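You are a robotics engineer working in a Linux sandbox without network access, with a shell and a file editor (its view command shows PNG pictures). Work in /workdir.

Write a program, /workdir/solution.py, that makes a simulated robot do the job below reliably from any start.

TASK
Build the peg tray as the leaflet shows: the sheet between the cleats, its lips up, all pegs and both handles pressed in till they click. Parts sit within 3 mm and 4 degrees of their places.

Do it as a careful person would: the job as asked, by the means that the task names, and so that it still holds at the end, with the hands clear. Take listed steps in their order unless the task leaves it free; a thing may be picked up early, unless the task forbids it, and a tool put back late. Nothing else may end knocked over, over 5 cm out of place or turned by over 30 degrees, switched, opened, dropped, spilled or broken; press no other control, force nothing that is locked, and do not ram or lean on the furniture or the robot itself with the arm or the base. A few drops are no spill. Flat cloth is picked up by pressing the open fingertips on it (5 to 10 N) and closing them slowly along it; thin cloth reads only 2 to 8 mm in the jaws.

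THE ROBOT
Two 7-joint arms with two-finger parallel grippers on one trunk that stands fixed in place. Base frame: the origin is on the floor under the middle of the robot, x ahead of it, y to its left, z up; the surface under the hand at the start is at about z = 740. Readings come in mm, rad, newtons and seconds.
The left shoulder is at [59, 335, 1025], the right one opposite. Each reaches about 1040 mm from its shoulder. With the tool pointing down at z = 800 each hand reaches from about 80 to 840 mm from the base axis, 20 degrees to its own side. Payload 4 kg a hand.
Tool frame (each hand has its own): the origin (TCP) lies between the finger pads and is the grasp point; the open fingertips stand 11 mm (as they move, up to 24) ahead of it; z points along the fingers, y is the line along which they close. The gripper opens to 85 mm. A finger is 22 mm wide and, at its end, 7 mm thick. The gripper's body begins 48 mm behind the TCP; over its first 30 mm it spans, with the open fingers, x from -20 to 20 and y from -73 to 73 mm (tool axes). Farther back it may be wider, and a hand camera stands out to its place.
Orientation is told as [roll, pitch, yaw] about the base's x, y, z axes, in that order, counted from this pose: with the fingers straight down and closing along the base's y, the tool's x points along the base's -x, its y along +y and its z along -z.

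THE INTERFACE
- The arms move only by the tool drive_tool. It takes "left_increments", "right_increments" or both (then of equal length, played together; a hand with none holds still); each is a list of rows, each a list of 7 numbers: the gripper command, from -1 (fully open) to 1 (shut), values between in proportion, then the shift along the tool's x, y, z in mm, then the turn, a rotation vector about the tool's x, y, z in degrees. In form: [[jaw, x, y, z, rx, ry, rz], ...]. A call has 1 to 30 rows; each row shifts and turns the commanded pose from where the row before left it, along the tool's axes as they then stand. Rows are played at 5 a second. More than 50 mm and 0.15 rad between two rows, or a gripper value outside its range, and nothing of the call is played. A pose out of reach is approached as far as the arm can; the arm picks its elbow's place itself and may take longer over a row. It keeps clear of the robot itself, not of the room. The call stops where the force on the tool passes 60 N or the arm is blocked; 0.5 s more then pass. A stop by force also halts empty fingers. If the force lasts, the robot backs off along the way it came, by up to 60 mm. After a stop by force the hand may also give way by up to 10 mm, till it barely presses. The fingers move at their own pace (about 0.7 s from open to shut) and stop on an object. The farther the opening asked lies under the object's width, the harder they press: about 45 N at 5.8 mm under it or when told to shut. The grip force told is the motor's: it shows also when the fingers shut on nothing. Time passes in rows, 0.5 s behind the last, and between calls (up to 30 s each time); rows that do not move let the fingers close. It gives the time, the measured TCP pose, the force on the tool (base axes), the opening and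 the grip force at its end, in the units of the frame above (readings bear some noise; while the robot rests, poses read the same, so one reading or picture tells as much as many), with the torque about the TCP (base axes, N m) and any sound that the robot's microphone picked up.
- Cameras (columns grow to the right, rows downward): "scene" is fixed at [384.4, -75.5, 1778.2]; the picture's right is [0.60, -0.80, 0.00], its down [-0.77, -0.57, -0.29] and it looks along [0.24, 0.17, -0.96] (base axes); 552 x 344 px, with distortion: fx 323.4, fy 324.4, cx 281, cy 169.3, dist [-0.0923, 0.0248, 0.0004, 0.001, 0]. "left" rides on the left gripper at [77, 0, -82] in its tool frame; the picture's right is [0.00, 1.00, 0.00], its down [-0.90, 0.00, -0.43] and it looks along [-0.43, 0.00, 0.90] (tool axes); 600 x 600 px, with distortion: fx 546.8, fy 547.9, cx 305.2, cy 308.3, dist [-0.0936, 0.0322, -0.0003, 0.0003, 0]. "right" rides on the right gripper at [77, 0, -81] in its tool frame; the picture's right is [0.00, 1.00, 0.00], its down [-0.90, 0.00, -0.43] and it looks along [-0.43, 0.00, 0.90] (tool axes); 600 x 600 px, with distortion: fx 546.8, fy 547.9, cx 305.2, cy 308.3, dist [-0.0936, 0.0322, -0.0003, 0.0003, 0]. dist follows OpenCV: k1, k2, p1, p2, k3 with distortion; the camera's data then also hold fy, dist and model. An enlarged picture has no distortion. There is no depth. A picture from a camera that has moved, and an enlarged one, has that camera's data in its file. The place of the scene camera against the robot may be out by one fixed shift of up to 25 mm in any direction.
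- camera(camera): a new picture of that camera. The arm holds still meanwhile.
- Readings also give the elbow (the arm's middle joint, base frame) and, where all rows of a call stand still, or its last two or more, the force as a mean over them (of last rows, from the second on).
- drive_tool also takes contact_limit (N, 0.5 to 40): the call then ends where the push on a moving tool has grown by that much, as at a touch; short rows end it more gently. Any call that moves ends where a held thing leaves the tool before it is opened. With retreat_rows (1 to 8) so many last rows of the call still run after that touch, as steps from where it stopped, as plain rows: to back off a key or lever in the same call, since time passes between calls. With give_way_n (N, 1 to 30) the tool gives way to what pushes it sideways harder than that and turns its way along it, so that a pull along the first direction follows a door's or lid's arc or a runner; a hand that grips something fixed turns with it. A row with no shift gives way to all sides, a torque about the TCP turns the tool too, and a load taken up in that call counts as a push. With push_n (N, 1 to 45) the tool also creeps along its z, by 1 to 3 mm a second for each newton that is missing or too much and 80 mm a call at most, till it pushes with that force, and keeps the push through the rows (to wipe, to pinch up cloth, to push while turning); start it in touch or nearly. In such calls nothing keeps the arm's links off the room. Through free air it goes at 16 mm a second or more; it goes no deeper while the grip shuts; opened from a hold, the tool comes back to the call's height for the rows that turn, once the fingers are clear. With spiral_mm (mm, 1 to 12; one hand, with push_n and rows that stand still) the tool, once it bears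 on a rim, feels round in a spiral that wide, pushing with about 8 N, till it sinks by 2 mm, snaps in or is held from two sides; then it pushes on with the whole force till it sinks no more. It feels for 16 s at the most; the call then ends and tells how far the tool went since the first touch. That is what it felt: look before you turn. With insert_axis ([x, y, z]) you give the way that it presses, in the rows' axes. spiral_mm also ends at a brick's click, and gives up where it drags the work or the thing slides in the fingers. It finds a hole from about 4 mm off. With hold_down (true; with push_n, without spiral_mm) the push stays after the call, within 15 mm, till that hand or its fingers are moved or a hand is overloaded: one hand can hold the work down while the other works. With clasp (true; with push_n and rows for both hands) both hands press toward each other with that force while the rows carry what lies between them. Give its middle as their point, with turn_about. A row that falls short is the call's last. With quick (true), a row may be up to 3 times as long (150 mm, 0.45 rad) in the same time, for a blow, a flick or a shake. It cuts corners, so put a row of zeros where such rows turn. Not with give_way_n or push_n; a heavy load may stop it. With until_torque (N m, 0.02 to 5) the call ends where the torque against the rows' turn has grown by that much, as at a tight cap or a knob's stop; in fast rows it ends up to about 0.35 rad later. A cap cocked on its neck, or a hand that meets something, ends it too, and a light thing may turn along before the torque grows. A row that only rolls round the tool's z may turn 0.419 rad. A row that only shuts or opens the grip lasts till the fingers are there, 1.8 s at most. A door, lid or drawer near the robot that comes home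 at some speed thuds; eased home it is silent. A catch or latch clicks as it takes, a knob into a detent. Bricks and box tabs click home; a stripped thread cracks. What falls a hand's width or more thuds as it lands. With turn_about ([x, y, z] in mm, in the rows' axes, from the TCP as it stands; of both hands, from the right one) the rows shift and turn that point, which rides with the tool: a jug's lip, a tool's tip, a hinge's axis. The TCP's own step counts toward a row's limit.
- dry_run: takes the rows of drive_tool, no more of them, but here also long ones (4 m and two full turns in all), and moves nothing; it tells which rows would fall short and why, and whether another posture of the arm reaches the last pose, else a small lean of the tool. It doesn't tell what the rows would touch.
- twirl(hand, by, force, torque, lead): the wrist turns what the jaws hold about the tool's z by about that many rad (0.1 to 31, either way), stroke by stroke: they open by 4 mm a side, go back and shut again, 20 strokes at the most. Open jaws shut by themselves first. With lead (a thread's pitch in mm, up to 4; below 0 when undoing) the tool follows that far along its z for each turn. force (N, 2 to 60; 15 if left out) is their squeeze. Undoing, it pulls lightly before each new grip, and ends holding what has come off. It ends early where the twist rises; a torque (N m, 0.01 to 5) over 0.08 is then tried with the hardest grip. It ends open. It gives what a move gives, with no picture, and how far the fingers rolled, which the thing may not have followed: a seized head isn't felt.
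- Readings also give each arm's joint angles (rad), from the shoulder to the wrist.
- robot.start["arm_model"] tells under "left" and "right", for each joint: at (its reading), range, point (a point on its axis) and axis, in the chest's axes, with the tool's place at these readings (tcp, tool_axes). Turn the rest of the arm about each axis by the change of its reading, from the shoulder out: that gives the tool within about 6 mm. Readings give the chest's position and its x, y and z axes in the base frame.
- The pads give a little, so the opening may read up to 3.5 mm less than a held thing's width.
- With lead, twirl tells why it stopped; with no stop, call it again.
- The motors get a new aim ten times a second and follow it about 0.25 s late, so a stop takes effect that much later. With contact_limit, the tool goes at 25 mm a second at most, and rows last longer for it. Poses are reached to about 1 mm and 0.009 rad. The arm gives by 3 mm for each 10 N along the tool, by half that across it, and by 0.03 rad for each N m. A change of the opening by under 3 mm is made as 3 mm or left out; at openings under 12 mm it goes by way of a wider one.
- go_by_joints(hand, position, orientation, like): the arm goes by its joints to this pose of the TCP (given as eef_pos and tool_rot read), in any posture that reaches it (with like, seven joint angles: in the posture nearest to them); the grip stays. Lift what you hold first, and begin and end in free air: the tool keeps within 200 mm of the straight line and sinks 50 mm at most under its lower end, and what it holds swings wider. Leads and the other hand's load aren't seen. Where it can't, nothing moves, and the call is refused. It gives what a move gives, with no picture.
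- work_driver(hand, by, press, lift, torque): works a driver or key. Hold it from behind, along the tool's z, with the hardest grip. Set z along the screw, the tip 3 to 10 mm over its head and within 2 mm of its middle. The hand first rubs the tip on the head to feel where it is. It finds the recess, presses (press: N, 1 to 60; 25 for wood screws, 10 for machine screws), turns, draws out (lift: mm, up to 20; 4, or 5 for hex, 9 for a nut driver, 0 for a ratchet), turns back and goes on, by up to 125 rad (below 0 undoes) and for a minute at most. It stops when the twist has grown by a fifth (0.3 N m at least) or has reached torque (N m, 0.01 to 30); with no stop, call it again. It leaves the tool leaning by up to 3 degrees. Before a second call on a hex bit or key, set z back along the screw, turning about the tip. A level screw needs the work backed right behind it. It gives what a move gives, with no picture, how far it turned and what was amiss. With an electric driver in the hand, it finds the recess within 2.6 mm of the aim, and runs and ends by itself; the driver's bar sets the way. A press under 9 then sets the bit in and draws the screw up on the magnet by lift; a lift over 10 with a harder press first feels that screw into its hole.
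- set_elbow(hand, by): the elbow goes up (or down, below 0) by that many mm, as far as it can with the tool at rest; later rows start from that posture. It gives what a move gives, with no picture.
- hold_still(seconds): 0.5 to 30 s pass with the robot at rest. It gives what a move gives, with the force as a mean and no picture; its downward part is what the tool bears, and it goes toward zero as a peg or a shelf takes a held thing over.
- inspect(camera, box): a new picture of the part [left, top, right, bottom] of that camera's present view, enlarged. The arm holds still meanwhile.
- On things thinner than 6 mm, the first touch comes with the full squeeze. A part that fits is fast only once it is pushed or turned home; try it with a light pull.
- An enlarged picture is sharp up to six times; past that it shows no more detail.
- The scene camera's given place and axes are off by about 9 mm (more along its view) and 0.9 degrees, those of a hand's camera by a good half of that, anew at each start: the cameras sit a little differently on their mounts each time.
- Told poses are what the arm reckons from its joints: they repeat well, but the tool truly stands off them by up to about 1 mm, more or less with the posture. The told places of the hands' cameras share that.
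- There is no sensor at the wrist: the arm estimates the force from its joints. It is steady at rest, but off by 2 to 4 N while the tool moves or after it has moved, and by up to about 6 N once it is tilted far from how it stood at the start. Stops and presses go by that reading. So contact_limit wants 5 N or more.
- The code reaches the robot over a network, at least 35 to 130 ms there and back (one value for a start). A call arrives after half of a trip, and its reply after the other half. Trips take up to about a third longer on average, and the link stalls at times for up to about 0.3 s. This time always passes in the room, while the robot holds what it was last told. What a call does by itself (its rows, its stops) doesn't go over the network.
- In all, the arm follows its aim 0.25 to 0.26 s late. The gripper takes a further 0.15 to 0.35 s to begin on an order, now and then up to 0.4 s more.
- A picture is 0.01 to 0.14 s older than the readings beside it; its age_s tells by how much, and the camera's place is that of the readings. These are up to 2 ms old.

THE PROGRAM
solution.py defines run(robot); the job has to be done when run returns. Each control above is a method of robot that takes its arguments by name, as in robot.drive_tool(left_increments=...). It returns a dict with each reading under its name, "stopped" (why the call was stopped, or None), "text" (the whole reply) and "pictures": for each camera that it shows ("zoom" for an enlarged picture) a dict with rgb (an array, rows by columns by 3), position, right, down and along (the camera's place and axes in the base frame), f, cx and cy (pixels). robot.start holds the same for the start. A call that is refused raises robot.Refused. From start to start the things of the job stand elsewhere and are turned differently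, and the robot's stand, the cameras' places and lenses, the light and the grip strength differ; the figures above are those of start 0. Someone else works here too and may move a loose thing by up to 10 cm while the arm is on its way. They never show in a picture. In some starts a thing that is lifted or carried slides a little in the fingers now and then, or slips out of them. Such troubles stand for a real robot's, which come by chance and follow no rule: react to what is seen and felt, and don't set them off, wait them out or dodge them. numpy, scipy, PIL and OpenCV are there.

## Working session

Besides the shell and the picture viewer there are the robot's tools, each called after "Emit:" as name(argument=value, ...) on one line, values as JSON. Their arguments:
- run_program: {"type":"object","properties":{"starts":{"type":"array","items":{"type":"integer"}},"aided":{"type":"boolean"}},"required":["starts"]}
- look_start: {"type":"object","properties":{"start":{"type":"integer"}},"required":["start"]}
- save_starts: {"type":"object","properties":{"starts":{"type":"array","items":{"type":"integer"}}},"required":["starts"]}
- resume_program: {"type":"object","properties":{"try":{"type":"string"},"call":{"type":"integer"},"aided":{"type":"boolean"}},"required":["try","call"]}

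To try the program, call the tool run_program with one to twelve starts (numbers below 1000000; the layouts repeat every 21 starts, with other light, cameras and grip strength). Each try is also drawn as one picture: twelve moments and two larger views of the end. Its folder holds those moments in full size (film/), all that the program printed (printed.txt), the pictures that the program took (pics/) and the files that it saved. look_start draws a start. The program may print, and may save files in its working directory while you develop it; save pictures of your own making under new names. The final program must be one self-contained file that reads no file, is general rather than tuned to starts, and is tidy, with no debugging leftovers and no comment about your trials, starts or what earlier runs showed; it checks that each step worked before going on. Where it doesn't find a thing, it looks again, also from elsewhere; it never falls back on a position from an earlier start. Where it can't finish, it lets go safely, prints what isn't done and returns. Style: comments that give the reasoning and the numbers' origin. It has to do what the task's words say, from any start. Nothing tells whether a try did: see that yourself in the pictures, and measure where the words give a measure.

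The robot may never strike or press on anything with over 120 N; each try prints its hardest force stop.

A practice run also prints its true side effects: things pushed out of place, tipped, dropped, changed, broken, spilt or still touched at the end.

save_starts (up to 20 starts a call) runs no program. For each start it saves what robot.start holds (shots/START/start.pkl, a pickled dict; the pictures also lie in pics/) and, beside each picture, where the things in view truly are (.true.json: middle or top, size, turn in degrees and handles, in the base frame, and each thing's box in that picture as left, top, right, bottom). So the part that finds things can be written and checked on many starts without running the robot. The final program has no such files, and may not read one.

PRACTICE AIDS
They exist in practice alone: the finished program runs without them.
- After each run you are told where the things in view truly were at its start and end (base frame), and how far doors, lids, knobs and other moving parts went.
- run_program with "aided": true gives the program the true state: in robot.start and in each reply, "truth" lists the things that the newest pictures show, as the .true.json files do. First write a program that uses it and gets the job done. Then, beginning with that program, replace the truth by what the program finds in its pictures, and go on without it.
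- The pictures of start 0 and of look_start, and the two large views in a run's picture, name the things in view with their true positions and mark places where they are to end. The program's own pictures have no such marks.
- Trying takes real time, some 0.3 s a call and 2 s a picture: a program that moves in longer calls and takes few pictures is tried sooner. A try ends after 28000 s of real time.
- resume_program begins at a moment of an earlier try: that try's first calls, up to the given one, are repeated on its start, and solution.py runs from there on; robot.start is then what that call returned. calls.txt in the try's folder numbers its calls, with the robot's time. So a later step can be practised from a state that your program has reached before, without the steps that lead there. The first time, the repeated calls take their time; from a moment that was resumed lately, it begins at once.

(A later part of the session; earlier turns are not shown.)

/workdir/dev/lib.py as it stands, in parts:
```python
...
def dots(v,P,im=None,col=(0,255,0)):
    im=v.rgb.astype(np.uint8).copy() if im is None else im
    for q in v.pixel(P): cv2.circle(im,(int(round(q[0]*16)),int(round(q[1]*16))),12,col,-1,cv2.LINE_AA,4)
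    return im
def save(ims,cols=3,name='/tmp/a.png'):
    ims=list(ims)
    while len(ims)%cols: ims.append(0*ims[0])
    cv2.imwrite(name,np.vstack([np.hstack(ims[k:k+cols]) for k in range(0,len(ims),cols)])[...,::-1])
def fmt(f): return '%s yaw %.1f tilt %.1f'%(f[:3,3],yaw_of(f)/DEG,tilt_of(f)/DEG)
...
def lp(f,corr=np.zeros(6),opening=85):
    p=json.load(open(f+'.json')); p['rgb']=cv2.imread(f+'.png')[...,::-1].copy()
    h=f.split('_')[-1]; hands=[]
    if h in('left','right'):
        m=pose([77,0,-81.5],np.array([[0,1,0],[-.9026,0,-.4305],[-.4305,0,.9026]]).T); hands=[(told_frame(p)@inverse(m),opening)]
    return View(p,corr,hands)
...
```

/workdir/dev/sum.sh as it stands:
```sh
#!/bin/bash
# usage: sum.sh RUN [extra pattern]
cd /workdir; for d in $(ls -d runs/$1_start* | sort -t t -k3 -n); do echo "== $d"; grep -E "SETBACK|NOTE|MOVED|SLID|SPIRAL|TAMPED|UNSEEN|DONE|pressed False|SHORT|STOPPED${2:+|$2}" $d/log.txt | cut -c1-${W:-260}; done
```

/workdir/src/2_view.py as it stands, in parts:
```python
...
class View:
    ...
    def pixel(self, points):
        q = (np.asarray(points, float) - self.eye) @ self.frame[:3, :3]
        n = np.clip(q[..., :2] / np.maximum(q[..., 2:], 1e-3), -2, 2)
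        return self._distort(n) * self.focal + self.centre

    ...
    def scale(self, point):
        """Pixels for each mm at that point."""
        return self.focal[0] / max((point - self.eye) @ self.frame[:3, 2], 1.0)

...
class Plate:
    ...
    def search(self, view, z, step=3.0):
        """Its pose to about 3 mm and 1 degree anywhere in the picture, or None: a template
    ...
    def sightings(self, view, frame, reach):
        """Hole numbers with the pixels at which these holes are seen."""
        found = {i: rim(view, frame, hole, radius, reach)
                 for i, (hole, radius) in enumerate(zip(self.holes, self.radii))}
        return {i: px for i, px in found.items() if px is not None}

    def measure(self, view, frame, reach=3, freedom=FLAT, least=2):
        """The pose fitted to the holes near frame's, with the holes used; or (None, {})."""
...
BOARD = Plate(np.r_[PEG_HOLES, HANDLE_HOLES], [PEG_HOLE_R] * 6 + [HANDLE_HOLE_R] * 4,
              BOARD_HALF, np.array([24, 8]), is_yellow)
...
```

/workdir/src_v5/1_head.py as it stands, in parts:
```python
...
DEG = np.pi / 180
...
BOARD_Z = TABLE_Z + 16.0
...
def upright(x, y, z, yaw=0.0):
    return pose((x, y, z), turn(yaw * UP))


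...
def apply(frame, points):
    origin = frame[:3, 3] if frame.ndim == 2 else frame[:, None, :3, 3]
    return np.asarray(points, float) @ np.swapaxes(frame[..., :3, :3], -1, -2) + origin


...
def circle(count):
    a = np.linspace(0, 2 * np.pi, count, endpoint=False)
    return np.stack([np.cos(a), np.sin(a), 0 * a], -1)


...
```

Emit:
run_program(starts=[21,22,23,24,25,26,27,28,29,30,31,32], aided=false)

```text
start 21: the program ran to its end; ended at 727 s after 415 calls; force stops 0; side effects: none; picture: runs/033_start21/film.png
truly, at the start (base frame, mm): tray board middle [682.0, 187.0, 750.0], turned -110.0 degrees; facing sheet middle [685.0, 534.0, 749.0], turned 174.0 degrees; locating peg middle [555.0, -52.0, 761.0], turned -90.0 degrees; locating peg middle [555.0, -100.0, 761.0], turned -90.0 degrees; locating peg middle [555.0, -148.0, 761.0], turned -90.0 degrees; locating peg middle [605.0, -52.0, 761.0], turned -90.0 degrees; locating peg middle [605.0, -100.0, 761.0], turned -90.0 degrees; locating peg middle [605.0, -148.0, 761.0], turned -90.0 degrees; carrying handle middle [740.0, -65.0, 775.0], turned -90.0 degrees; carrying handle middle [740.0, -135.0, 775.0], turned -90.0 degrees
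truly, at the end (base frame, mm): tray board middle [683.0, 189.0, 750.0], turned -110.0 degrees; facing sheet middle [684.0, 190.0, 765.0], turned -110.0 degrees; locating peg middle [602.0, 112.0, 761.0], turned -70.0 degrees; locating peg middle [637.0, 206.0, 762.0], turned -60.0 degrees; locating peg middle [672.0, 300.0, 761.0], turned -50.0 degrees; locating peg middle [694.0, 78.0, 762.0], turned -70.0 degrees; locating peg middle [729.0, 172.0, 761.0], turned -60.0 degrees; locating peg middle [764.0, 266.0, 761.0], turned -59.0 degrees; carrying handle middle [738.0, 336.0, 775.0], turned -110.0 degrees; carrying handle middle [628.0, 42.0, 775.0], turned -110.0 degrees
The tray is built.

start 22: the program ran to its end; ended at 722 s after 387 calls; force stops 0; side effects: none; picture: runs/033_start22/film.png
truly, at the start (base frame, mm): tray board middle [651.0, 194.0, 750.0], turned -82.0 degrees; facing sheet middle [670.0, 601.0, 749.0], turned 67.0 degrees; locating peg middle [555.0, -52.0, 761.0], turned -90.0 degrees; locating peg middle [555.0, -100.0, 761.0], turned -90.0 degrees; locating peg middle [555.0, -148.0, 761.0], turned -90.0 degrees; locating peg middle [605.0, -52.0, 761.0], turned -90.0 degrees; locating peg middle [605.0, -100.0, 761.0], turned -90.0 degrees; locating peg middle [605.0, -148.0, 761.0], turned -90.0 degrees; carrying handle middle [740.0, -65.0, 775.0], turned -90.0 degrees; carrying handle middle [740.0, -135.0, 775.0], turned -90.0 degrees
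truly, at the end (base frame, mm): tray board middle [650.0, 193.0, 750.0], turned -82.0 degrees; facing sheet middle [650.0, 192.0, 765.0], turned -82.0 degrees; locating peg middle [616.0, 87.0, 762.0], turned -71.0 degrees; locating peg middle [602.0, 186.0, 761.0], turned -62.0 degrees; locating peg middle [588.0, 285.0, 761.0], turned -51.0 degrees; locating peg middle [713.0, 101.0, 761.0], turned -72.0 degrees; locating peg middle [699.0, 200.0, 761.0], turned -61.0 degrees; locating peg middle [685.0, 299.0, 761.0], turned -51.0 degrees; carrying handle middle [628.0, 348.0, 775.0], turned -82.0 degrees; carrying handle middle [672.0, 37.0, 775.0], turned -82.0 degrees
The tray is built.

start 23: the program ran to its end; ended at 672 s after 370 calls; force stops 0; side effects: none; picture: runs/033_start23/film.png
truly, at the start (base frame, mm): tray board middle [705.0, 181.0, 750.0], turned 1.0 degrees; facing sheet middle [738.0, 419.0, 749.0], turned -179.0 degrees; locating peg middle [555.0, -102.0, 761.0], turned -90.0 degrees; locating peg middle [555.0, -150.0, 761.0], turned -90.0 degrees; locating peg middle [555.0, -198.0, 761.0], turned -90.0 degrees; locating peg middle [605.0, -102.0, 761.0], turned -90.0 degrees; locating peg middle [605.0, -150.0, 761.0], turned -90.0 degrees; locating peg middle [605.0, -198.0, 761.0], turned -90.0 degrees; carrying handle middle [740.0, -115.0, 775.0], turned -90.0 degrees; carrying handle middle [740.0, -185.0, 775.0], turned -90.0 degrees
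truly, at the end (base frame, mm): tray board middle [705.0, 181.0, 750.0], turned 1.0 degrees; facing sheet middle [706.0, 181.0, 765.0], turned -179.0 degrees; locating peg middle [604.0, 228.0, 761.0], turned -57.0 degrees; locating peg middle [704.0, 230.0, 761.0], turned -50.0 degrees; locating peg middle [805.0, 232.0, 762.0], turned -50.0 degrees; locating peg middle [607.0, 130.0, 761.0], turned -69.0 degrees; locating peg middle [707.0, 132.0, 761.0], turned -69.0 degrees; locating peg middle [807.0, 134.0, 761.0], turned -67.0 degrees; carrying handle middle [862.0, 184.0, 775.0], turned 1.0 degrees; carrying handle middle [548.0, 177.0, 775.0], turned 1.0 degrees
The tray is built.

start 24: the program ran to its end; ended at 710 s after 382 calls; force stops 0; side effects: none; picture: runs/033_start24/film.png
truly, at the start (base frame, mm): tray board middle [693.0, 244.0, 750.0], turned 170.0 degrees; facing sheet middle [705.0, 599.0, 749.0], turned -128.0 degrees; locating peg middle [555.0, -52.0, 761.0], turned -90.0 degrees; locating peg middle [555.0, -100.0, 761.0], turned -90.0 degrees; locating peg middle [555.0, -148.0, 761.0], turned -90.0 degrees; locating peg middle [605.0, -52.0, 761.0], turned -90.0 degrees; locating peg middle [605.0, -100.0, 761.0], turned -90.0 degrees; locating peg middle [605.0, -148.0, 761.0], turned -90.0 degrees; carrying handle middle [740.0, -65.0, 775.0], turned -90.0 degrees; carrying handle middle [740.0, -135.0, 775.0], turned -90.0 degrees
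truly, at the end (base frame, mm): tray board middle [694.0, 244.0, 750.0], turned 170.0 degrees; facing sheet middle [694.0, 244.0, 765.0], turned 170.0 degrees; locating peg middle [784.0, 179.0, 761.0], turned -55.0 degrees; locating peg middle [685.0, 196.0, 761.0], turned -57.0 degrees; locating peg middle [587.0, 213.0, 761.0], turned -59.0 degrees; locating peg middle [800.0, 276.0, 761.0], turned -50.0 degrees; locating peg middle [702.0, 292.0, 761.0], turned -49.0 degrees; locating peg middle [603.0, 309.0, 761.0], turned -49.0 degrees; carrying handle middle [848.0, 218.0, 775.0], turned -10.0 degrees; carrying handle middle [539.0, 270.0, 775.0], turned -10.0 degrees
The tray is built.

start 25: the program ran to its end; ended at 90 s after 41 calls; force stops 0; side effects: none; picture: runs/033_start25/film.png
truly, at the start (base frame, mm): tray board middle [669.0, 129.0, 750.0], turned -99.0 degrees; facing sheet middle [792.0, 478.0, 749.0], turned -1.0 degrees; locating peg middle [555.0, -102.0, 761.0], turned -90.0 degrees; locating peg middle [555.0, -150.0, 761.0], turned -90.0 degrees; locating peg middle [555.0, -198.0, 761.0], turned -90.0 degrees; locating peg middle [605.0, -102.0, 761.0], turned -90.0 degrees; locating peg middle [605.0, -150.0, 761.0], turned -90.0 degrees; locating peg middle [605.0, -198.0, 761.0], turned -90.0 degrees; carrying handle middle [740.0, -115.0, 775.0], turned -90.0 degrees; carrying handle middle [740.0, -185.0, 775.0], turned -90.0 degrees
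truly, at the end (base frame, mm): tray board middle [669.0, 129.0, 750.0], turned -99.0 degrees; facing sheet middle [792.0, 478.0, 749.0], turned -1.0 degrees; locating peg middle [555.0, -102.0, 761.0], turned -90.0 degrees; locating peg middle [555.0, -150.0, 761.0], turned -90.0 degrees; locating peg middle [555.0, -198.0, 761.0], turned -90.0 degrees; locating peg middle [605.0, -102.0, 761.0], turned -90.0 degrees; locating peg middle [605.0, -150.0, 761.0], turned -90.0 degrees; locating peg middle [605.0, -198.0, 761.0], turned -90.0 degrees; carrying handle middle [740.0, -115.0, 775.0], turned -90.0 degrees; carrying handle middle [740.0, -185.0, 775.0], turned -90.0 degrees
right camera: too few of the board's holes were seen
right camera: too few of the board's holes were seen
right camera: too few of the board's holes were seen
not done: right camera
The tray isn't finished.

start 26: the program ran to its end; ended at 682 s after 361 calls; force stops 0; side effects: none; picture: runs/033_start26/film.png
truly, at the start (base frame, mm): tray board middle [671.0, 146.0, 750.0], turned -2.0 degrees; facing sheet middle [744.0, 428.0, 749.0], turned -3.0 degrees; locating peg middle [555.0, -152.0, 761.0], turned -90.0 degrees; locating peg middle [555.0, -200.0, 761.0], turned -90.0 degrees; locating peg middle [555.0, -248.0, 761.0], turned -90.0 degrees; locating peg middle [605.0, -152.0, 761.0], turned -90.0 degrees; locating peg middle [605.0, -200.0, 761.0], turned -90.0 degrees; locating peg middle [605.0, -248.0, 761.0], turned -90.0 degrees; carrying handle middle [740.0, -165.0, 775.0], turned -90.0 degrees; carrying handle middle [740.0, -235.0, 775.0], turned -90.0 degrees
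truly, at the end (base frame, mm): tray board middle [672.0, 145.0, 750.0], turned -2.0 degrees; facing sheet middle [672.0, 145.0, 765.0], turned -2.0 degrees; locating peg middle [574.0, 197.0, 761.0], turned -61.0 degrees; locating peg middle [674.0, 194.0, 761.0], turned -55.0 degrees; locating peg middle [774.0, 192.0, 761.0], turned -52.0 degrees; locating peg middle [571.0, 99.0, 761.0], turned -70.0 degrees; locating peg middle [671.0, 96.0, 761.0], turned -62.0 degrees; locating peg middle [771.0, 94.0, 761.0], turned -64.0 degrees; carrying handle middle [829.0, 141.0, 775.0], turned -1.0 degrees; carrying handle middle [515.0, 150.0, 775.0], turned -2.0 degrees
The tray is built.

start 27: the program ran to its end; ended at 682 s after 391 calls; force stops 0; side effects: none; picture: runs/033_start27/film.png
truly, at the start (base frame, mm): tray board middle [679.0, 174.0, 750.0], turned 145.0 degrees; facing sheet middle [732.0, 572.0, 749.0], turned -170.0 degrees; locating peg middle [555.0, -52.0, 761.0], turned -90.0 degrees; locating peg middle [555.0, -100.0, 761.0], turned -90.0 degrees; locating peg middle [555.0, -148.0, 761.0], turned -90.0 degrees; locating peg middle [605.0, -52.0, 761.0], turned -90.0 degrees; locating peg middle [605.0, -100.0, 761.0], turned -90.0 degrees; locating peg middle [605.0, -148.0, 761.0], turned -90.0 degrees; carrying handle middle [740.0, -65.0, 775.0], turned -90.0 degrees; carrying handle middle [740.0, -135.0, 775.0], turned -90.0 degrees
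truly, at the end (base frame, mm): tray board middle [681.0, 172.0, 750.0], turned 145.0 degrees; facing sheet middle [680.0, 172.0, 765.0], turned 145.0 degrees; locating peg middle [735.0, 75.0, 761.0], turned -73.0 degrees; locating peg middle [653.0, 132.0, 762.0], turned -65.0 degrees; locating peg middle [570.0, 189.0, 761.0], turned -64.0 degrees; locating peg middle [791.0, 156.0, 761.0], turned -71.0 degrees; locating peg middle [709.0, 213.0, 762.0], turned -64.0 degrees; locating peg middle [627.0, 270.0, 762.0], turned -54.0 degrees; carrying handle middle [809.0, 83.0, 775.0], turned -35.0 degrees; carrying handle middle [552.0, 262.0, 775.0], turned -35.0 degrees
sheet: it slipped out of the jaws
The tray is built.

start 28: the program ran to its end; ended at 814 s after 412 calls; force stops 0; side effects: none; picture: runs/033_start28/film.png
truly, at the start (base frame, mm): tray board middle [698.0, 247.0, 750.0], turned -18.0 degrees; facing sheet middle [727.0, 528.0, 749.0], turned 173.0 degrees; locating peg middle [555.0, -2.0, 761.0], turned -90.0 degrees; locating peg middle [555.0, -50.0, 761.0], turned -90.0 degrees; locating peg middle [555.0, -98.0, 761.0], turned -90.0 degrees; locating peg middle [605.0, -2.0, 761.0], turned -90.0 degrees; locating peg middle [605.0, -50.0, 761.0], turned -90.0 degrees; locating peg middle [605.0, -98.0, 761.0], turned -90.0 degrees; carrying handle middle [740.0, -15.0, 775.0], turned -90.0 degrees; carrying handle middle [740.0, -85.0, 775.0], turned -90.0 degrees
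truly, at the end (base frame, mm): tray board middle [698.0, 247.0, 750.0], turned -18.0 degrees; facing sheet middle [699.0, 248.0, 765.0], turned 162.0 degrees; locating peg middle [779.0, 170.0, 762.0], turned -43.0 degrees; locating peg middle [683.0, 201.0, 761.0], turned -56.0 degrees; locating peg middle [588.0, 231.0, 761.0], turned -58.0 degrees; locating peg middle [809.0, 263.0, 761.0], turned -67.0 degrees; locating peg middle [713.0, 294.0, 762.0], turned -58.0 degrees; locating peg middle [618.0, 324.0, 761.0], turned -47.0 degrees; carrying handle middle [848.0, 199.0, 775.0], turned -18.0 degrees; carrying handle middle [549.0, 295.0, 775.0], turned -18.0 degrees
part 2 of 8, a peg: it slipped out of the jaws
The tray is built.

start 29: the program ran to its end; ended at 715 s after 396 calls; force stops 0; side effects: none; picture: runs/033_start29/film.png
truly, at the start (base frame, mm): tray board middle [738.0, 173.0, 750.0], turned -22.0 degrees; facing sheet middle [758.0, 534.0, 749.0], turned -41.0 degrees; locating peg middle [605.0, -102.0, 761.0], turned -90.0 degrees; locating peg middle [605.0, -150.0, 761.0], turned -90.0 degrees; locating peg middle [605.0, -198.0, 761.0], turned -90.0 degrees; locating peg middle [655.0, -102.0, 761.0], turned -90.0 degrees; locating peg middle [655.0, -150.0, 761.0], turned -90.0 degrees; locating peg middle [655.0, -198.0, 761.0], turned -90.0 degrees; carrying handle middle [790.0, -115.0, 775.0], turned -90.0 degrees; carrying handle middle [790.0, -185.0, 775.0], turned -90.0 degrees
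truly, at the end (base frame, mm): tray board middle [738.0, 174.0, 750.0], turned -22.0 degrees; facing sheet middle [739.0, 174.0, 765.0], turned -22.0 degrees; locating peg middle [812.0, 91.0, 761.0], turned -70.0 degrees; locating peg middle [720.0, 129.0, 761.0], turned -71.0 degrees; locating peg middle [627.0, 166.0, 762.0], turned -64.0 degrees; locating peg middle [849.0, 182.0, 762.0], turned -60.0 degrees; locating peg middle [757.0, 220.0, 761.0], turned -61.0 degrees; locating peg middle [664.0, 257.0, 761.0], turned -62.0 degrees; carrying handle middle [884.0, 115.0, 775.0], turned -22.0 degrees; carrying handle middle [593.0, 233.0, 775.0], turned -22.0 degrees
sheet: the sheet doesn't lie between the cleats
The tray is built.

start 30: the program ran to its end; ended at 1200 s after 523 calls; force stops 0; side effects: none; picture: runs/033_start30/film.png
truly, at the start (base frame, mm): tray board middle [639.0, 195.0, 750.0], turned -81.0 degrees; facing sheet middle [694.0, 549.0, 749.0], turned 9.0 degrees; locating peg middle [555.0, -52.0, 761.0], turned -90.0 degrees; locating peg middle [555.0, -100.0, 761.0], turned -90.0 degrees; locating peg middle [555.0, -148.0, 761.0], turned -90.0 degrees; locating peg middle [605.0, -52.0, 761.0], turned -90.0 degrees; locating peg middle [605.0, -100.0, 761.0], turned -90.0 degrees; locating peg middle [605.0, -148.0, 761.0], turned -90.0 degrees; carrying handle middle [740.0, -65.0, 775.0], turned -90.0 degrees; carrying handle middle [740.0, -135.0, 775.0], turned -90.0 degrees
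truly, at the end (base frame, mm): tray board middle [638.0, 195.0, 750.0], turned -80.0 degrees; facing sheet middle [638.0, 195.0, 765.0], turned 100.0 degrees; locating peg middle [607.0, 88.0, 762.0], turned -67.0 degrees; locating peg middle [590.0, 187.0, 762.0], turned 178.0 degrees; locating peg middle [573.0, 286.0, 761.0], turned -47.0 degrees; locating peg middle [703.0, 105.0, 762.0], turned -70.0 degrees; locating peg middle [687.0, 203.0, 762.0], turned 97.0 degrees; locating peg middle [670.0, 302.0, 762.0], turned -51.0 degrees; carrying handle middle [612.0, 350.0, 775.0], turned -81.0 degrees; carrying handle middle [664.0, 40.0, 775.0], turned -80.0 degrees
part 3 of 8, a peg: it slipped out of the jaws
part 4 of 8, a peg: it slipped out of the jaws
The tray is built.

start 31: the program ran to its end; ended at 694 s after 371 calls; force stops 0; side effects: none; picture: runs/033_start31/film.png
truly, at the start (base frame, mm): tray board middle [682.0, 126.0, 750.0], turned 10.0 degrees; facing sheet middle [687.0, 440.0, 749.0], turned 16.0 degrees; locating peg middle [555.0, -102.0, 761.0], turned -90.0 degrees; locating peg middle [555.0, -150.0, 761.0], turned -90.0 degrees; locating peg middle [555.0, -198.0, 761.0], turned -90.0 degrees; locating peg middle [605.0, -102.0, 761.0], turned -90.0 degrees; locating peg middle [605.0, -150.0, 761.0], turned -90.0 degrees; locating peg middle [605.0, -198.0, 761.0], turned -90.0 degrees; carrying handle middle [740.0, -115.0, 775.0], turned -90.0 degrees; carrying handle middle [740.0, -185.0, 775.0], turned -90.0 degrees
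truly, at the end (base frame, mm): tray board middle [682.0, 125.0, 750.0], turned 9.0 degrees; facing sheet middle [683.0, 125.0, 765.0], turned 10.0 degrees; locating peg middle [575.0, 157.0, 761.0], turned -73.0 degrees; locating peg middle [674.0, 173.0, 761.0], turned -60.0 degrees; locating peg middle [773.0, 190.0, 761.0], turned -53.0 degrees; locating peg middle [592.0, 60.0, 762.0], turned -71.0 degrees; locating peg middle [690.0, 77.0, 761.0], turned -70.0 degrees; locating peg middle [789.0, 93.0, 761.0], turned -70.0 degrees; carrying handle middle [837.0, 151.0, 775.0], turned 9.0 degrees; carrying handle middle [527.0, 99.0, 775.0], turned 9.0 degrees
The tray is built.

start 32: the program ran to its end; ended at 827 s after 434 calls; force stops 0; side effects: none; picture: runs/033_start32/film.png
truly, at the start (base frame, mm): tray board middle [743.0, 156.0, 750.0], turned 15.0 degrees; facing sheet middle [771.0, 458.0, 749.0], turned 21.0 degrees; locating peg middle [605.0, -102.0, 761.0], turned -90.0 degrees; locating peg middle [605.0, -150.0, 761.0], turned -90.0 degrees; locating peg middle [605.0, -198.0, 761.0], turned -90.0 degrees; locating peg middle [655.0, -102.0, 761.0], turned -90.0 degrees; locating peg middle [655.0, -150.0, 761.0], turned -90.0 degrees; locating peg middle [655.0, -198.0, 761.0], turned -90.0 degrees; carrying handle middle [790.0, -115.0, 775.0], turned -90.0 degrees; carrying handle middle [790.0, -185.0, 775.0], turned -90.0 degrees
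truly, at the end (base frame, mm): tray board middle [744.0, 158.0, 750.0], turned 15.0 degrees; facing sheet middle [743.0, 158.0, 765.0], turned 15.0 degrees; locating peg middle [634.0, 179.0, 761.0], turned -63.0 degrees; locating peg middle [731.0, 205.0, 762.0], turned -64.0 degrees; locating peg middle [828.0, 231.0, 762.0], turned -52.0 degrees; locating peg middle [660.0, 84.0, 762.0], turned -74.0 degrees; locating peg middle [757.0, 110.0, 762.0], turned -64.0 degrees; locating peg middle [853.0, 137.0, 762.0], turned -63.0 degrees; carrying handle middle [895.0, 199.0, 775.0], turned 15.0 degrees; carrying handle middle [592.0, 117.0, 775.0], turned 15.0 degrees
part 5 of 8, a peg: it slipped out of the jaws
The tray is built.
```

```bash
cd /workdir; W=220 dev/sum.sh 033; ls runs/033_start25/pics | head -40; cat dev/lib.py
```

```text
== runs/033_start21
pressed False 11.5/-0,-0,1 9.0/-1,1,2 8.8/-2,-0,5 8.8/-3,0,9 at <[-0.7  0.1  8.8] y-0.1 t0.1>
pressed False 11.6/-0,-1,0 9.3/-2,-0,3 9.3/-3,0,7 9.3/-2,1,10 at <[-0.4  0.2  9.3] y-0.3 t0.4>
      NOTE [360 drive_tool 633.3] stopped in row 2 (left hand): it sank and bears again, or is held from two sides; the commanded pose is now the measured one
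   SPIRAL l 633.30 <[735.6 337.7 809.4] y160.5 t17.4> aim-err [0. 0. 0.] F [0.3, -0.2, 0.7] o 9.50 ['the left tool went since the first touch: [2.7, 1.9, -10.5]', 'stopped in row 2 (left hand): it sank and bears again, o
DONE True 727.10 {'go_by_joints': [54, 160.5], 'drive_tool': [305, 665.6], 'camera': [29, 50.7], 'dry_run': [8, 9.2], 'inspect': [19, 27.1]} 104.38
== runs/033_start22
DONE True 722.10 {'go_by_joints': [34, 175.8], 'drive_tool': [291, 637.9], 'camera': [30, 55.5], 'dry_run': [8, 9.1], 'inspect': [24, 34.8]} 110.56
== runs/033_start23
DONE True 671.60 {'go_by_joints': [21, 98.3], 'drive_tool': [293, 634.5], 'camera': [30, 50.1], 'dry_run': [8, 9.5], 'inspect': [18, 25.2]} 103.35
== runs/033_start24
watched 2 mark 0.71 in seat <[-0.4  0.1 22.8] y0.1 t1.4> slid <[-1.8 -0.5 -4.1] y0.0 t1.2> SLID
      NOTE [317 go_by_joints 580.0] stopped (left hand): the arm was blocked (arm near the other arm); the commanded pose is now the measured one
watched 2 mark 0.60 in seat <[ 3.4  1.2 23.3] y0.7 t3.8> slid <[ 2.9  2.9 -2. ] y0.5 t3.8> SLID
DONE True 709.60 {'go_by_joints': [29, 119.4], 'drive_tool': [296, 647.7], 'camera': [29, 52.2], 'dry_run': [8, 9.5], 'inspect': [20, 32.1]} 99.41
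== runs/033_start25
SETBACK right camera too few of the board's holes were seen 17
SETBACK right camera too few of the board's holes were seen 28
SETBACK right camera too few of the board's holes were seen 39
DONE False 90.00 {'go_by_joints': [2, 12.1], 'drive_tool': [18, 65.0], 'camera': [21, 39.8]} 21.94
== runs/033_start26
DONE True 681.50 {'go_by_joints': [23, 101.8], 'drive_tool': [282, 612.0], 'camera': [30, 47.4], 'dry_run': [8, 9.2], 'inspect': [18, 27.0]} 98.15
== runs/033_start27
      NOTE [42 drive_tool 95.8] stopped in row 8 (left hand): the held thing left the tool; the commanded pose is now the measured one
SETBACK sheet it slipped out of the jaws 42
DONE True 681.70 {'go_by_joints': [26, 90.4], 'drive_tool': [304, 697.0], 'camera': [35, 62.3], 'dry_run': [8, 9.5], 'inspect': [18, 27.9]} 103.56
== runs/033_start28
      NOTE [116 drive_tool 254.7] stopped in row 6 (left hand): the held thing left the tool; the commanded pose is now the measured one
SETBACK part 2 of 8, a peg it slipped out of the jaws 116
watched 2 mark 0.73 in seat <[ 1.  -1.6 26.5] y-0.1 t4.9> slid <[-1.  -1.  -1.2] y0.0 t4.9> SLID
DONE True 814.40 {'go_by_joints': [34, 151.9], 'drive_tool': [308, 679.7], 'camera': [37, 63.6], 'dry_run': [9, 25.9], 'inspect': [23, 33.1], 'hold_still': [1, 5.7]} 160.79
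== runs/033_start29
UNSEEN
SETBACK sheet the sheet doesn't lie between the cleats 53
DONE True 715.10 {'go_by_joints': [22, 99.6], 'drive_tool': [312, 669.7], 'camera': [36, 60.7], 'dry_run': [8, 9.3], 'inspect': [18, 24.8]} 109.60
== runs/033_start30
      NOTE [157 drive_tool 321.9] stopped in row 10 (left hand): the held thing left the tool; the commanded pose is now the measured one
SETBACK part 3 of 8, a peg it slipped out of the jaws 157
      NOTE [272 drive_tool 634.2] stopped in row 11 (left hand): the held thing left the tool; the commanded pose is now the measured one
SETBACK part 4 of 8, a peg it slipped out of the jaws 272
DONE True 1199.80 {'go_by_joints': [47, 218.2], 'drive_tool': [377, 717.9], 'camera': [47, 74.6], 'dry_run': [12, 63.7], 'inspect': [36, 51.2], 'hold_still': [4, 16.2]} 304.08
== runs/033_start31
watched 2 mark 0.56 in seat <[-2.6  0.6 25.7] y0.1 t3.1> slid <[-3.9 -1.8 -1.3] y-0.0 t3.1> SLID
DONE True 693.90 {'go_by_joints': [25, 124.6], 'drive_tool': [288, 618.3], 'camera': [30, 52.1], 'dry_run': [8, 8.4], 'inspect': [20, 28.7]} 101.11
== runs/033_start32
      NOTE [228 drive_tool 414.8] stopped in row 6 (left hand): the held thing left the tool; the commanded pose is now the measured one
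SETBACK part 5 of 8, a peg it slipped out of the jaws 228
watched 2 mark 0.62 in seat <[-0.6 -2.4 26.5] y-0.1 t2.9> slid <[ 0.3 -0.6 -0.6] y0.1 t3.4> SLID
watched 2 mark 0.65 in seat <[ 7.7  1.4 20.7] y0.4 t6.8> slid <[ 8.6  2.7 -4. ] y0.3 t6.6> SLID
DONE True 827.00 {'go_by_joints': [40, 150.1], 'drive_tool': [319, 695.2], 'camera': [41, 70.2], 'dry_run': [9, 22.7], 'inspect': [24, 33.1], 'hold_still': [1, 6.0]} 163.46
000_left.json
000_left.png
000_right.json
000_right.png
000_scene.json
000_scene.png
005_right.json
005_right.png
008_right.json
008_right.png
011_right.json
011_right.png
013_right.json
013_right.png
016_right.json
016_right.png
018_right.json
018_right.png
021_right.json
021_right.png
023_right.json
023_right.png
024_scene.json
024_scene.png
026_right.json
026_right.png
029_right.json
029_right.png
031_right.json
031_right.png
034_right.json
034_right.png
036_right.json
036_right.png
037_scene.json
037_scene.png
039_right.json
039_right.png
042_right.json
042_right.png
import pickle,json,time,sys,glob,os
for _f in sorted(glob.glob('/workdir/src/[1-8]*.py')): exec(compile(open(_f).read(),_f,'exec'))
np.set_printoptions(precision=2,suppress=True,linewidth=200)
def dbg(*a): print(*[fmt(x) if isinstance(x,np.ndarray) and x.shape==(4,4) else x for x in a])
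def tool(s,h): return pose(s[h+'_eef_pos'],Rotation.from_euler('xyz',s[h+'_tool_rot']).as_matrix()@POINTING_DOWN)
def mkview(d):
    f=d['frame']; v=View(dict(rgb=d['rgb'],position=f[:3,3],right=f[:3,0],down=f[:3,1],along=f[:3,2],f=d['focal'][0],fy=d['focal'][1],cx=d['centre'][0],cy=d['centre'][1],dist=d['lens']),hands=d['hands']); return v
def kept(f):
    d=pickle.load(open(f,'rb')); d['views']=[mkview(v) for v in d['views']]; d['kind']=PEG if d['kind']=='peg' else HANDLE; return d
def draw(v,items,im=None,col=(255,0,0)):
    im=v.rgb.astype(np.uint8).copy() if im is None else im
    for S,f,sunk in items:
        p,n=S.outline(v,f,sunk); P=apply(f,p)
        for q,s in zip(v.pixel(P),v.shows(P)): cv2.circle(im,(int(round(q[0]*16)),int(round(q[1]*16))),14 if s else 6,col if s else (0,0,255),-1,cv2.LINE_AA,4)
    return im
def dots(v,P,im=None,col=(0,255,0)):
    im=v.rgb.astype(np.uint8).copy() if im is None else im
    for q in v.pixel(P): cv2.circle(im,(int(round(q[0]*16)),int(round(q[1]*16))),12,col,-1,cv2.LINE_AA,4)
    return im
def save(ims,cols=3,name='/tmp/a.png'):
    ims=list(ims)
    while len(ims)%cols: ims.append(0*ims[0])
    cv2.imwrite(name,np.vstack([np.hstack(ims[k:k+cols]) for k in range(0,len(ims),cols)])[...,::-1])
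def fmt(f): return '%s yaw %.1f tilt %.1f'%(f[:3,3],yaw_of(f)/DEG,tilt_of(f)/DEG)
def run_dir(n): return sorted(glob.glob('/workdir/runs/%03d_*'%n if isinstance(n,int) else '/workdir/runs/%03d_start%d'%n))[0]
def pics(n,h=''): return sorted(f[:-4] for f in glob.glob(run_dir(n)+'/pics/*%s*.png'%h))
def lp(f,corr=np.zeros(6),opening=85):
    p=json.load(open(f+'.json')); p['rgb']=cv2.imread(f+'.png')[...,::-1].copy()
    h=f.split('_')[-1]; hands=[]
    if h in('left','right'):
        m=pose([77,0,-81.5],np.array([[0,1,0],[-.9026,0,-.4305],[-.4305,0,.9026]]).T); hands=[(told_frame(p)@inverse(m),opening)]
    return View(p,corr,hands)
def sheetpics(fs,cols=4,size=400):
    ims=[]
    for f in fs:
        im=cv2.resize(cv2.imread(f+'.png')[...,::-1],(size,size),interpolation=cv2.INTER_AREA).copy(); cv2.putText(im,os.path.basename(f),(5,20),0,.6,(255,0,255),2); ims.append(im)
    save(ims,cols)
```

View /workdir/runs/033_start25/film.png

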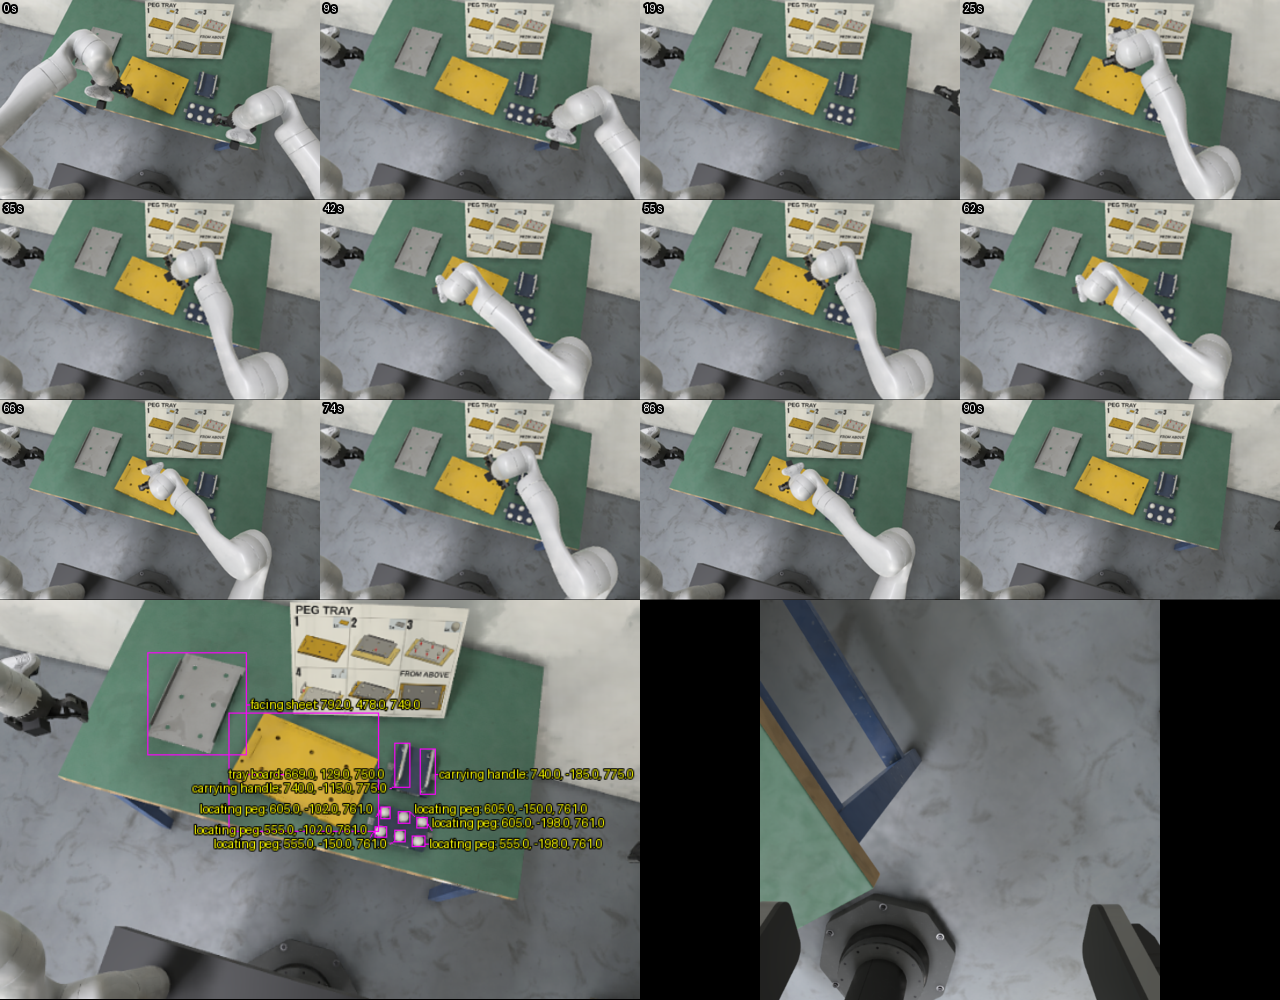

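```bash
cd /workdir; export OMP_NUM_THREADS=1 OPENBLAS_NUM_THREADS=1; cat > /tmp/t2.py <<'E'
exec(open('/workdir/dev/lib.py').read())
fs=['/workdir/runs/033_start25/pics/%03d_right'%n for n in (5,8,11,13,16,18)]
vs=[lp(f) for f in fs]
ims=[]
found=BOARD.search(vs[1],BOARD_Z); print(fmt(found)); m=BOARD.measure(vs[1],found,7); print(m[0] is not None and fmt(m[0]),len(m[1]))
start=m[0] if m[0] is not None else found
for v in vs:
    s=BOARD.sightings(v,start,15); r=BOARD.measure(v,start,15)
    print(len(s),len(r[1]),{i:np.round((px-v.pixel(apply(start,BOARD.holes[i])))/v.scale(start[:3,3]),1).tolist() for i,px in s.items()})
    im=dots(v,apply(start,(BOARD.holes[:,None]+6*circle(16)).reshape(-1,3)))
    for px in s.values(): cv2.circle(im,tuple(np.round(px).astype(int).tolist()),2,(255,0,0),-1)
    ims.append(im)
save(ims)
E
python3 /tmp/t2.py; cat runs/033_start25/calls.txt | cut -c1-150 | head -20
```

```text
1 8.6 s go_by_joints
2 14.0 s drive_tool
3 14.1 s camera
4 19.2 s drive_tool
5 19.3 s camera
6 25.0 s drive_tool
7 25.1 s camera
8 29.0 s drive_tool
9 29.1 s camera
10 35.0 s drive_tool
11 35.1 s camera
12 38.3 s drive_tool
13 38.4 s camera
14 41.7 s drive_tool
15 41.8 s camera
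16 45.0 s drive_tool
17 45.2 s camera
18 46.8 s camera
19 48.8 s drive_tool
20 48.9 s cameraTraceback (most recent call last):
  File "/tmp/t2.py", line 5, in <module>
    found=BOARD.search(vs[1],BOARD_Z); print(fmt(found)); m=BOARD.measure(vs[1],found,7); print(m[0] is not None and fmt(m[0]),len(m[1]))
                                             ~~~^^^^^^^
  File "<string>", line 24, in fmt
TypeError: 'NoneType' object is not subscriptable
```

View /tmp/a.png

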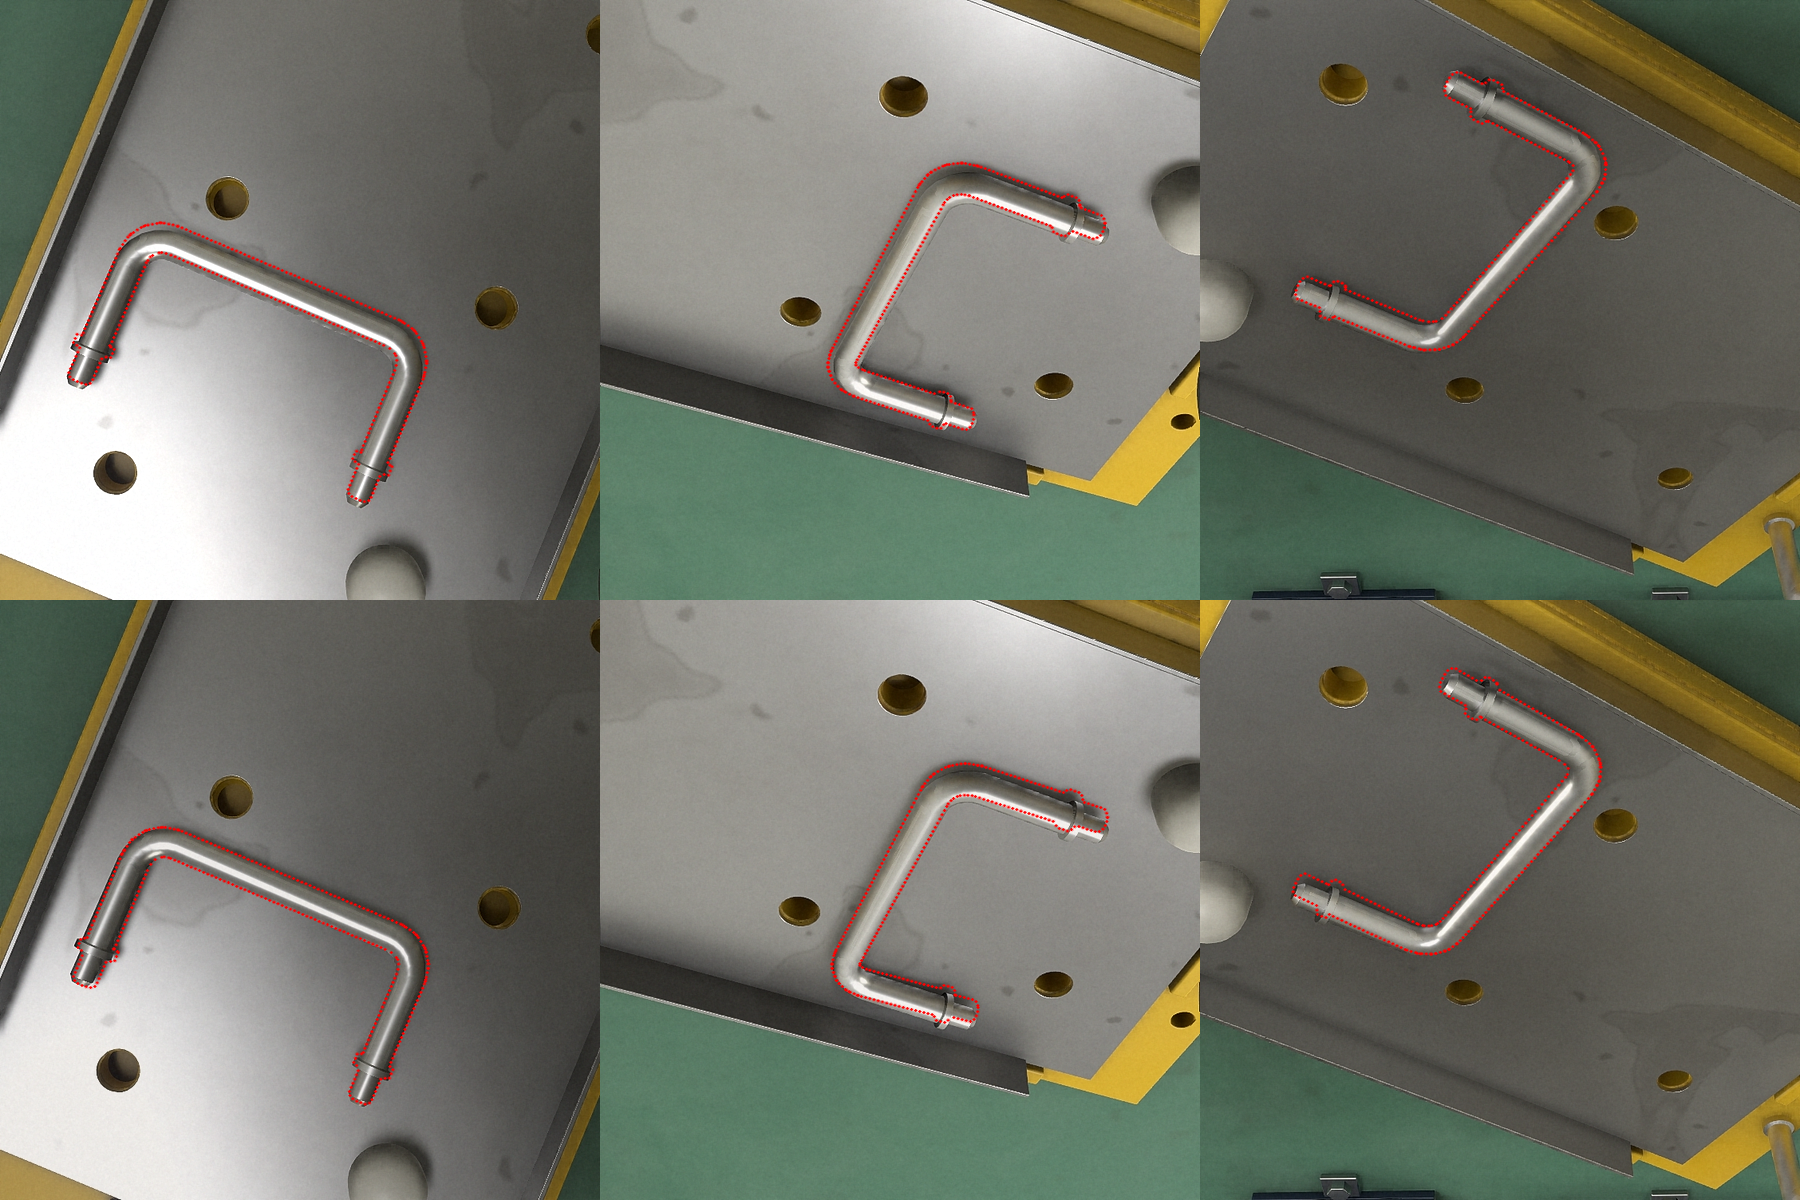

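```bash
cd /workdir; export OMP_NUM_THREADS=1 OPENBLAS_NUM_THREADS=1; cat > /tmp/t2.py <<'E'
exec(open('/workdir/dev/lib.py').read())
fs=['/workdir/runs/033_start25/pics/%03d_right'%n for n in (5,8,11,13,16,18,21,23)]
vs=[lp(f) for f in fs]
ims=[]
true=upright(669,129,BOARD_Z,-99*DEG)
for v in vs:
    found=BOARD.search(v,BOARD_Z); print('search',found is not None and fmt(found))
    if found is not None:
        m=BOARD.measure(v,found,7); print('  measured',m[0] is not None and fmt(m[0]),len(m[1]))
    s=BOARD.sightings(v,true,15); r=BOARD.measure(v,true,15)
    print('  ',len(s),len(r[1]),{i:np.round((px-v.pixel(apply(true,BOARD.holes[i])))/v.scale(true[:3,3]),1).tolist() for i,px in s.items()})
    im=dots(v,apply(true,(BOARD.holes[:,None]+6*circle(16)).reshape(-1,3)))
    for px in s.values(): cv2.circle(im,tuple(np.round(px).astype(int).tolist()),2,(255,0,0),-1)
    ims.append(cv2.resize(im,(450,450),interpolation=cv2.INTER_AREA))
save(ims,4)
E
python3 /tmp/t2.py
```

```text
search False
   4 4 {4: [-14.2, 6.0], 5: [-12.9, 4.2], 8: [-14.1, 7.4], 9: [-12.1, 5.5]}
search False
   0 0 {}
search [662.   137.21 756.  ] yaw 80.0 tilt 0.0
  measured [658.43 130.48 756.  ] yaw 80.3 tilt 0.0 4
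   10 10 {0: [-12.7, 2.6], 1: [-9.7, 1.3], 2: [-11.6, 5.7], 3: [-8.3, 4.5], 4: [-10.2, 8.8], 5: [-7.1, 7.6], 6: [-13.3, 0.9], 7: [-10.5, -0.4], 8: [-9.4, 10.5], 9: [-6.4, 9.2]}
search [662. 135. 756.] yaw 80.0 tilt 0.0
  measured [658.79 127.99 756.  ] yaw 80.3 tilt 0.0 4
   10 10 {0: [-10.2, 3.3], 1: [-7.1, 2.3], 2: [-9.4, 6.5], 3: [-6.2, 5.5], 4: [-8.4, 9.4], 5: [-5.4, 8.5], 6: [-10.7, 1.6], 7: [-7.7, 0.6], 8: [-8.0, 10.9], 9: [-4.9, 10.0]}
search [671.   146.02 756.  ] yaw 80.0 tilt 0.0
  measured [671.91 146.02 756.  ] yaw 80.2 tilt 0.0 2
   10 6 {0: [-8.8, 6.9], 1: [-9.5, 4.4], 2: [-7.1, 7.9], 3: [-8.1, 4.7], 4: [-3.9, 8.7], 5: [-4.9, 4.4], 6: [-9.4, 6.3], 7: [-10.0, 4.1], 8: [-1.2, 9.1], 9: [-1.8, 3.7]}
search [664.21 135.42 756.  ] yaw 80.0 tilt 0.0
  measured [659.9  135.75 756.  ] yaw 80.0 tilt 0.0 4
   8 8 {0: [-10.2, 2.5], 1: [-6.6, 1.5], 2: [-9.7, 6.3], 3: [-5.6, 4.7], 4: [-8.4, 11.0], 5: [-4.2, 8.8], 6: [-10.3, 0.8], 7: [-6.8, -0.1]}
search [668.74 126.07 756.  ] yaw 80.0 tilt 0.0
  measured [664.23 125.96 756.  ] yaw 80.1 tilt 0.0 4
   10 10 {0: [-5.5, 1.3], 1: [-3.4, 4.1], 2: [-8.8, 3.9], 3: [-6.0, 5.7], 4: [-11.5, 6.0], 5: [-8.5, 7.3], 6: [-3.5, -0.2], 7: [-1.7, 3.0], 8: [-12.9, 6.9], 9: [-9.6, 7.9]}
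search False
   5 2 {0: [-12.4, 1.6], 1: [-7.9, -1.2], 2: [-10.2, 6.7], 3: [-4.8, 3.6], 5: [-2.1, 8.8]}
```

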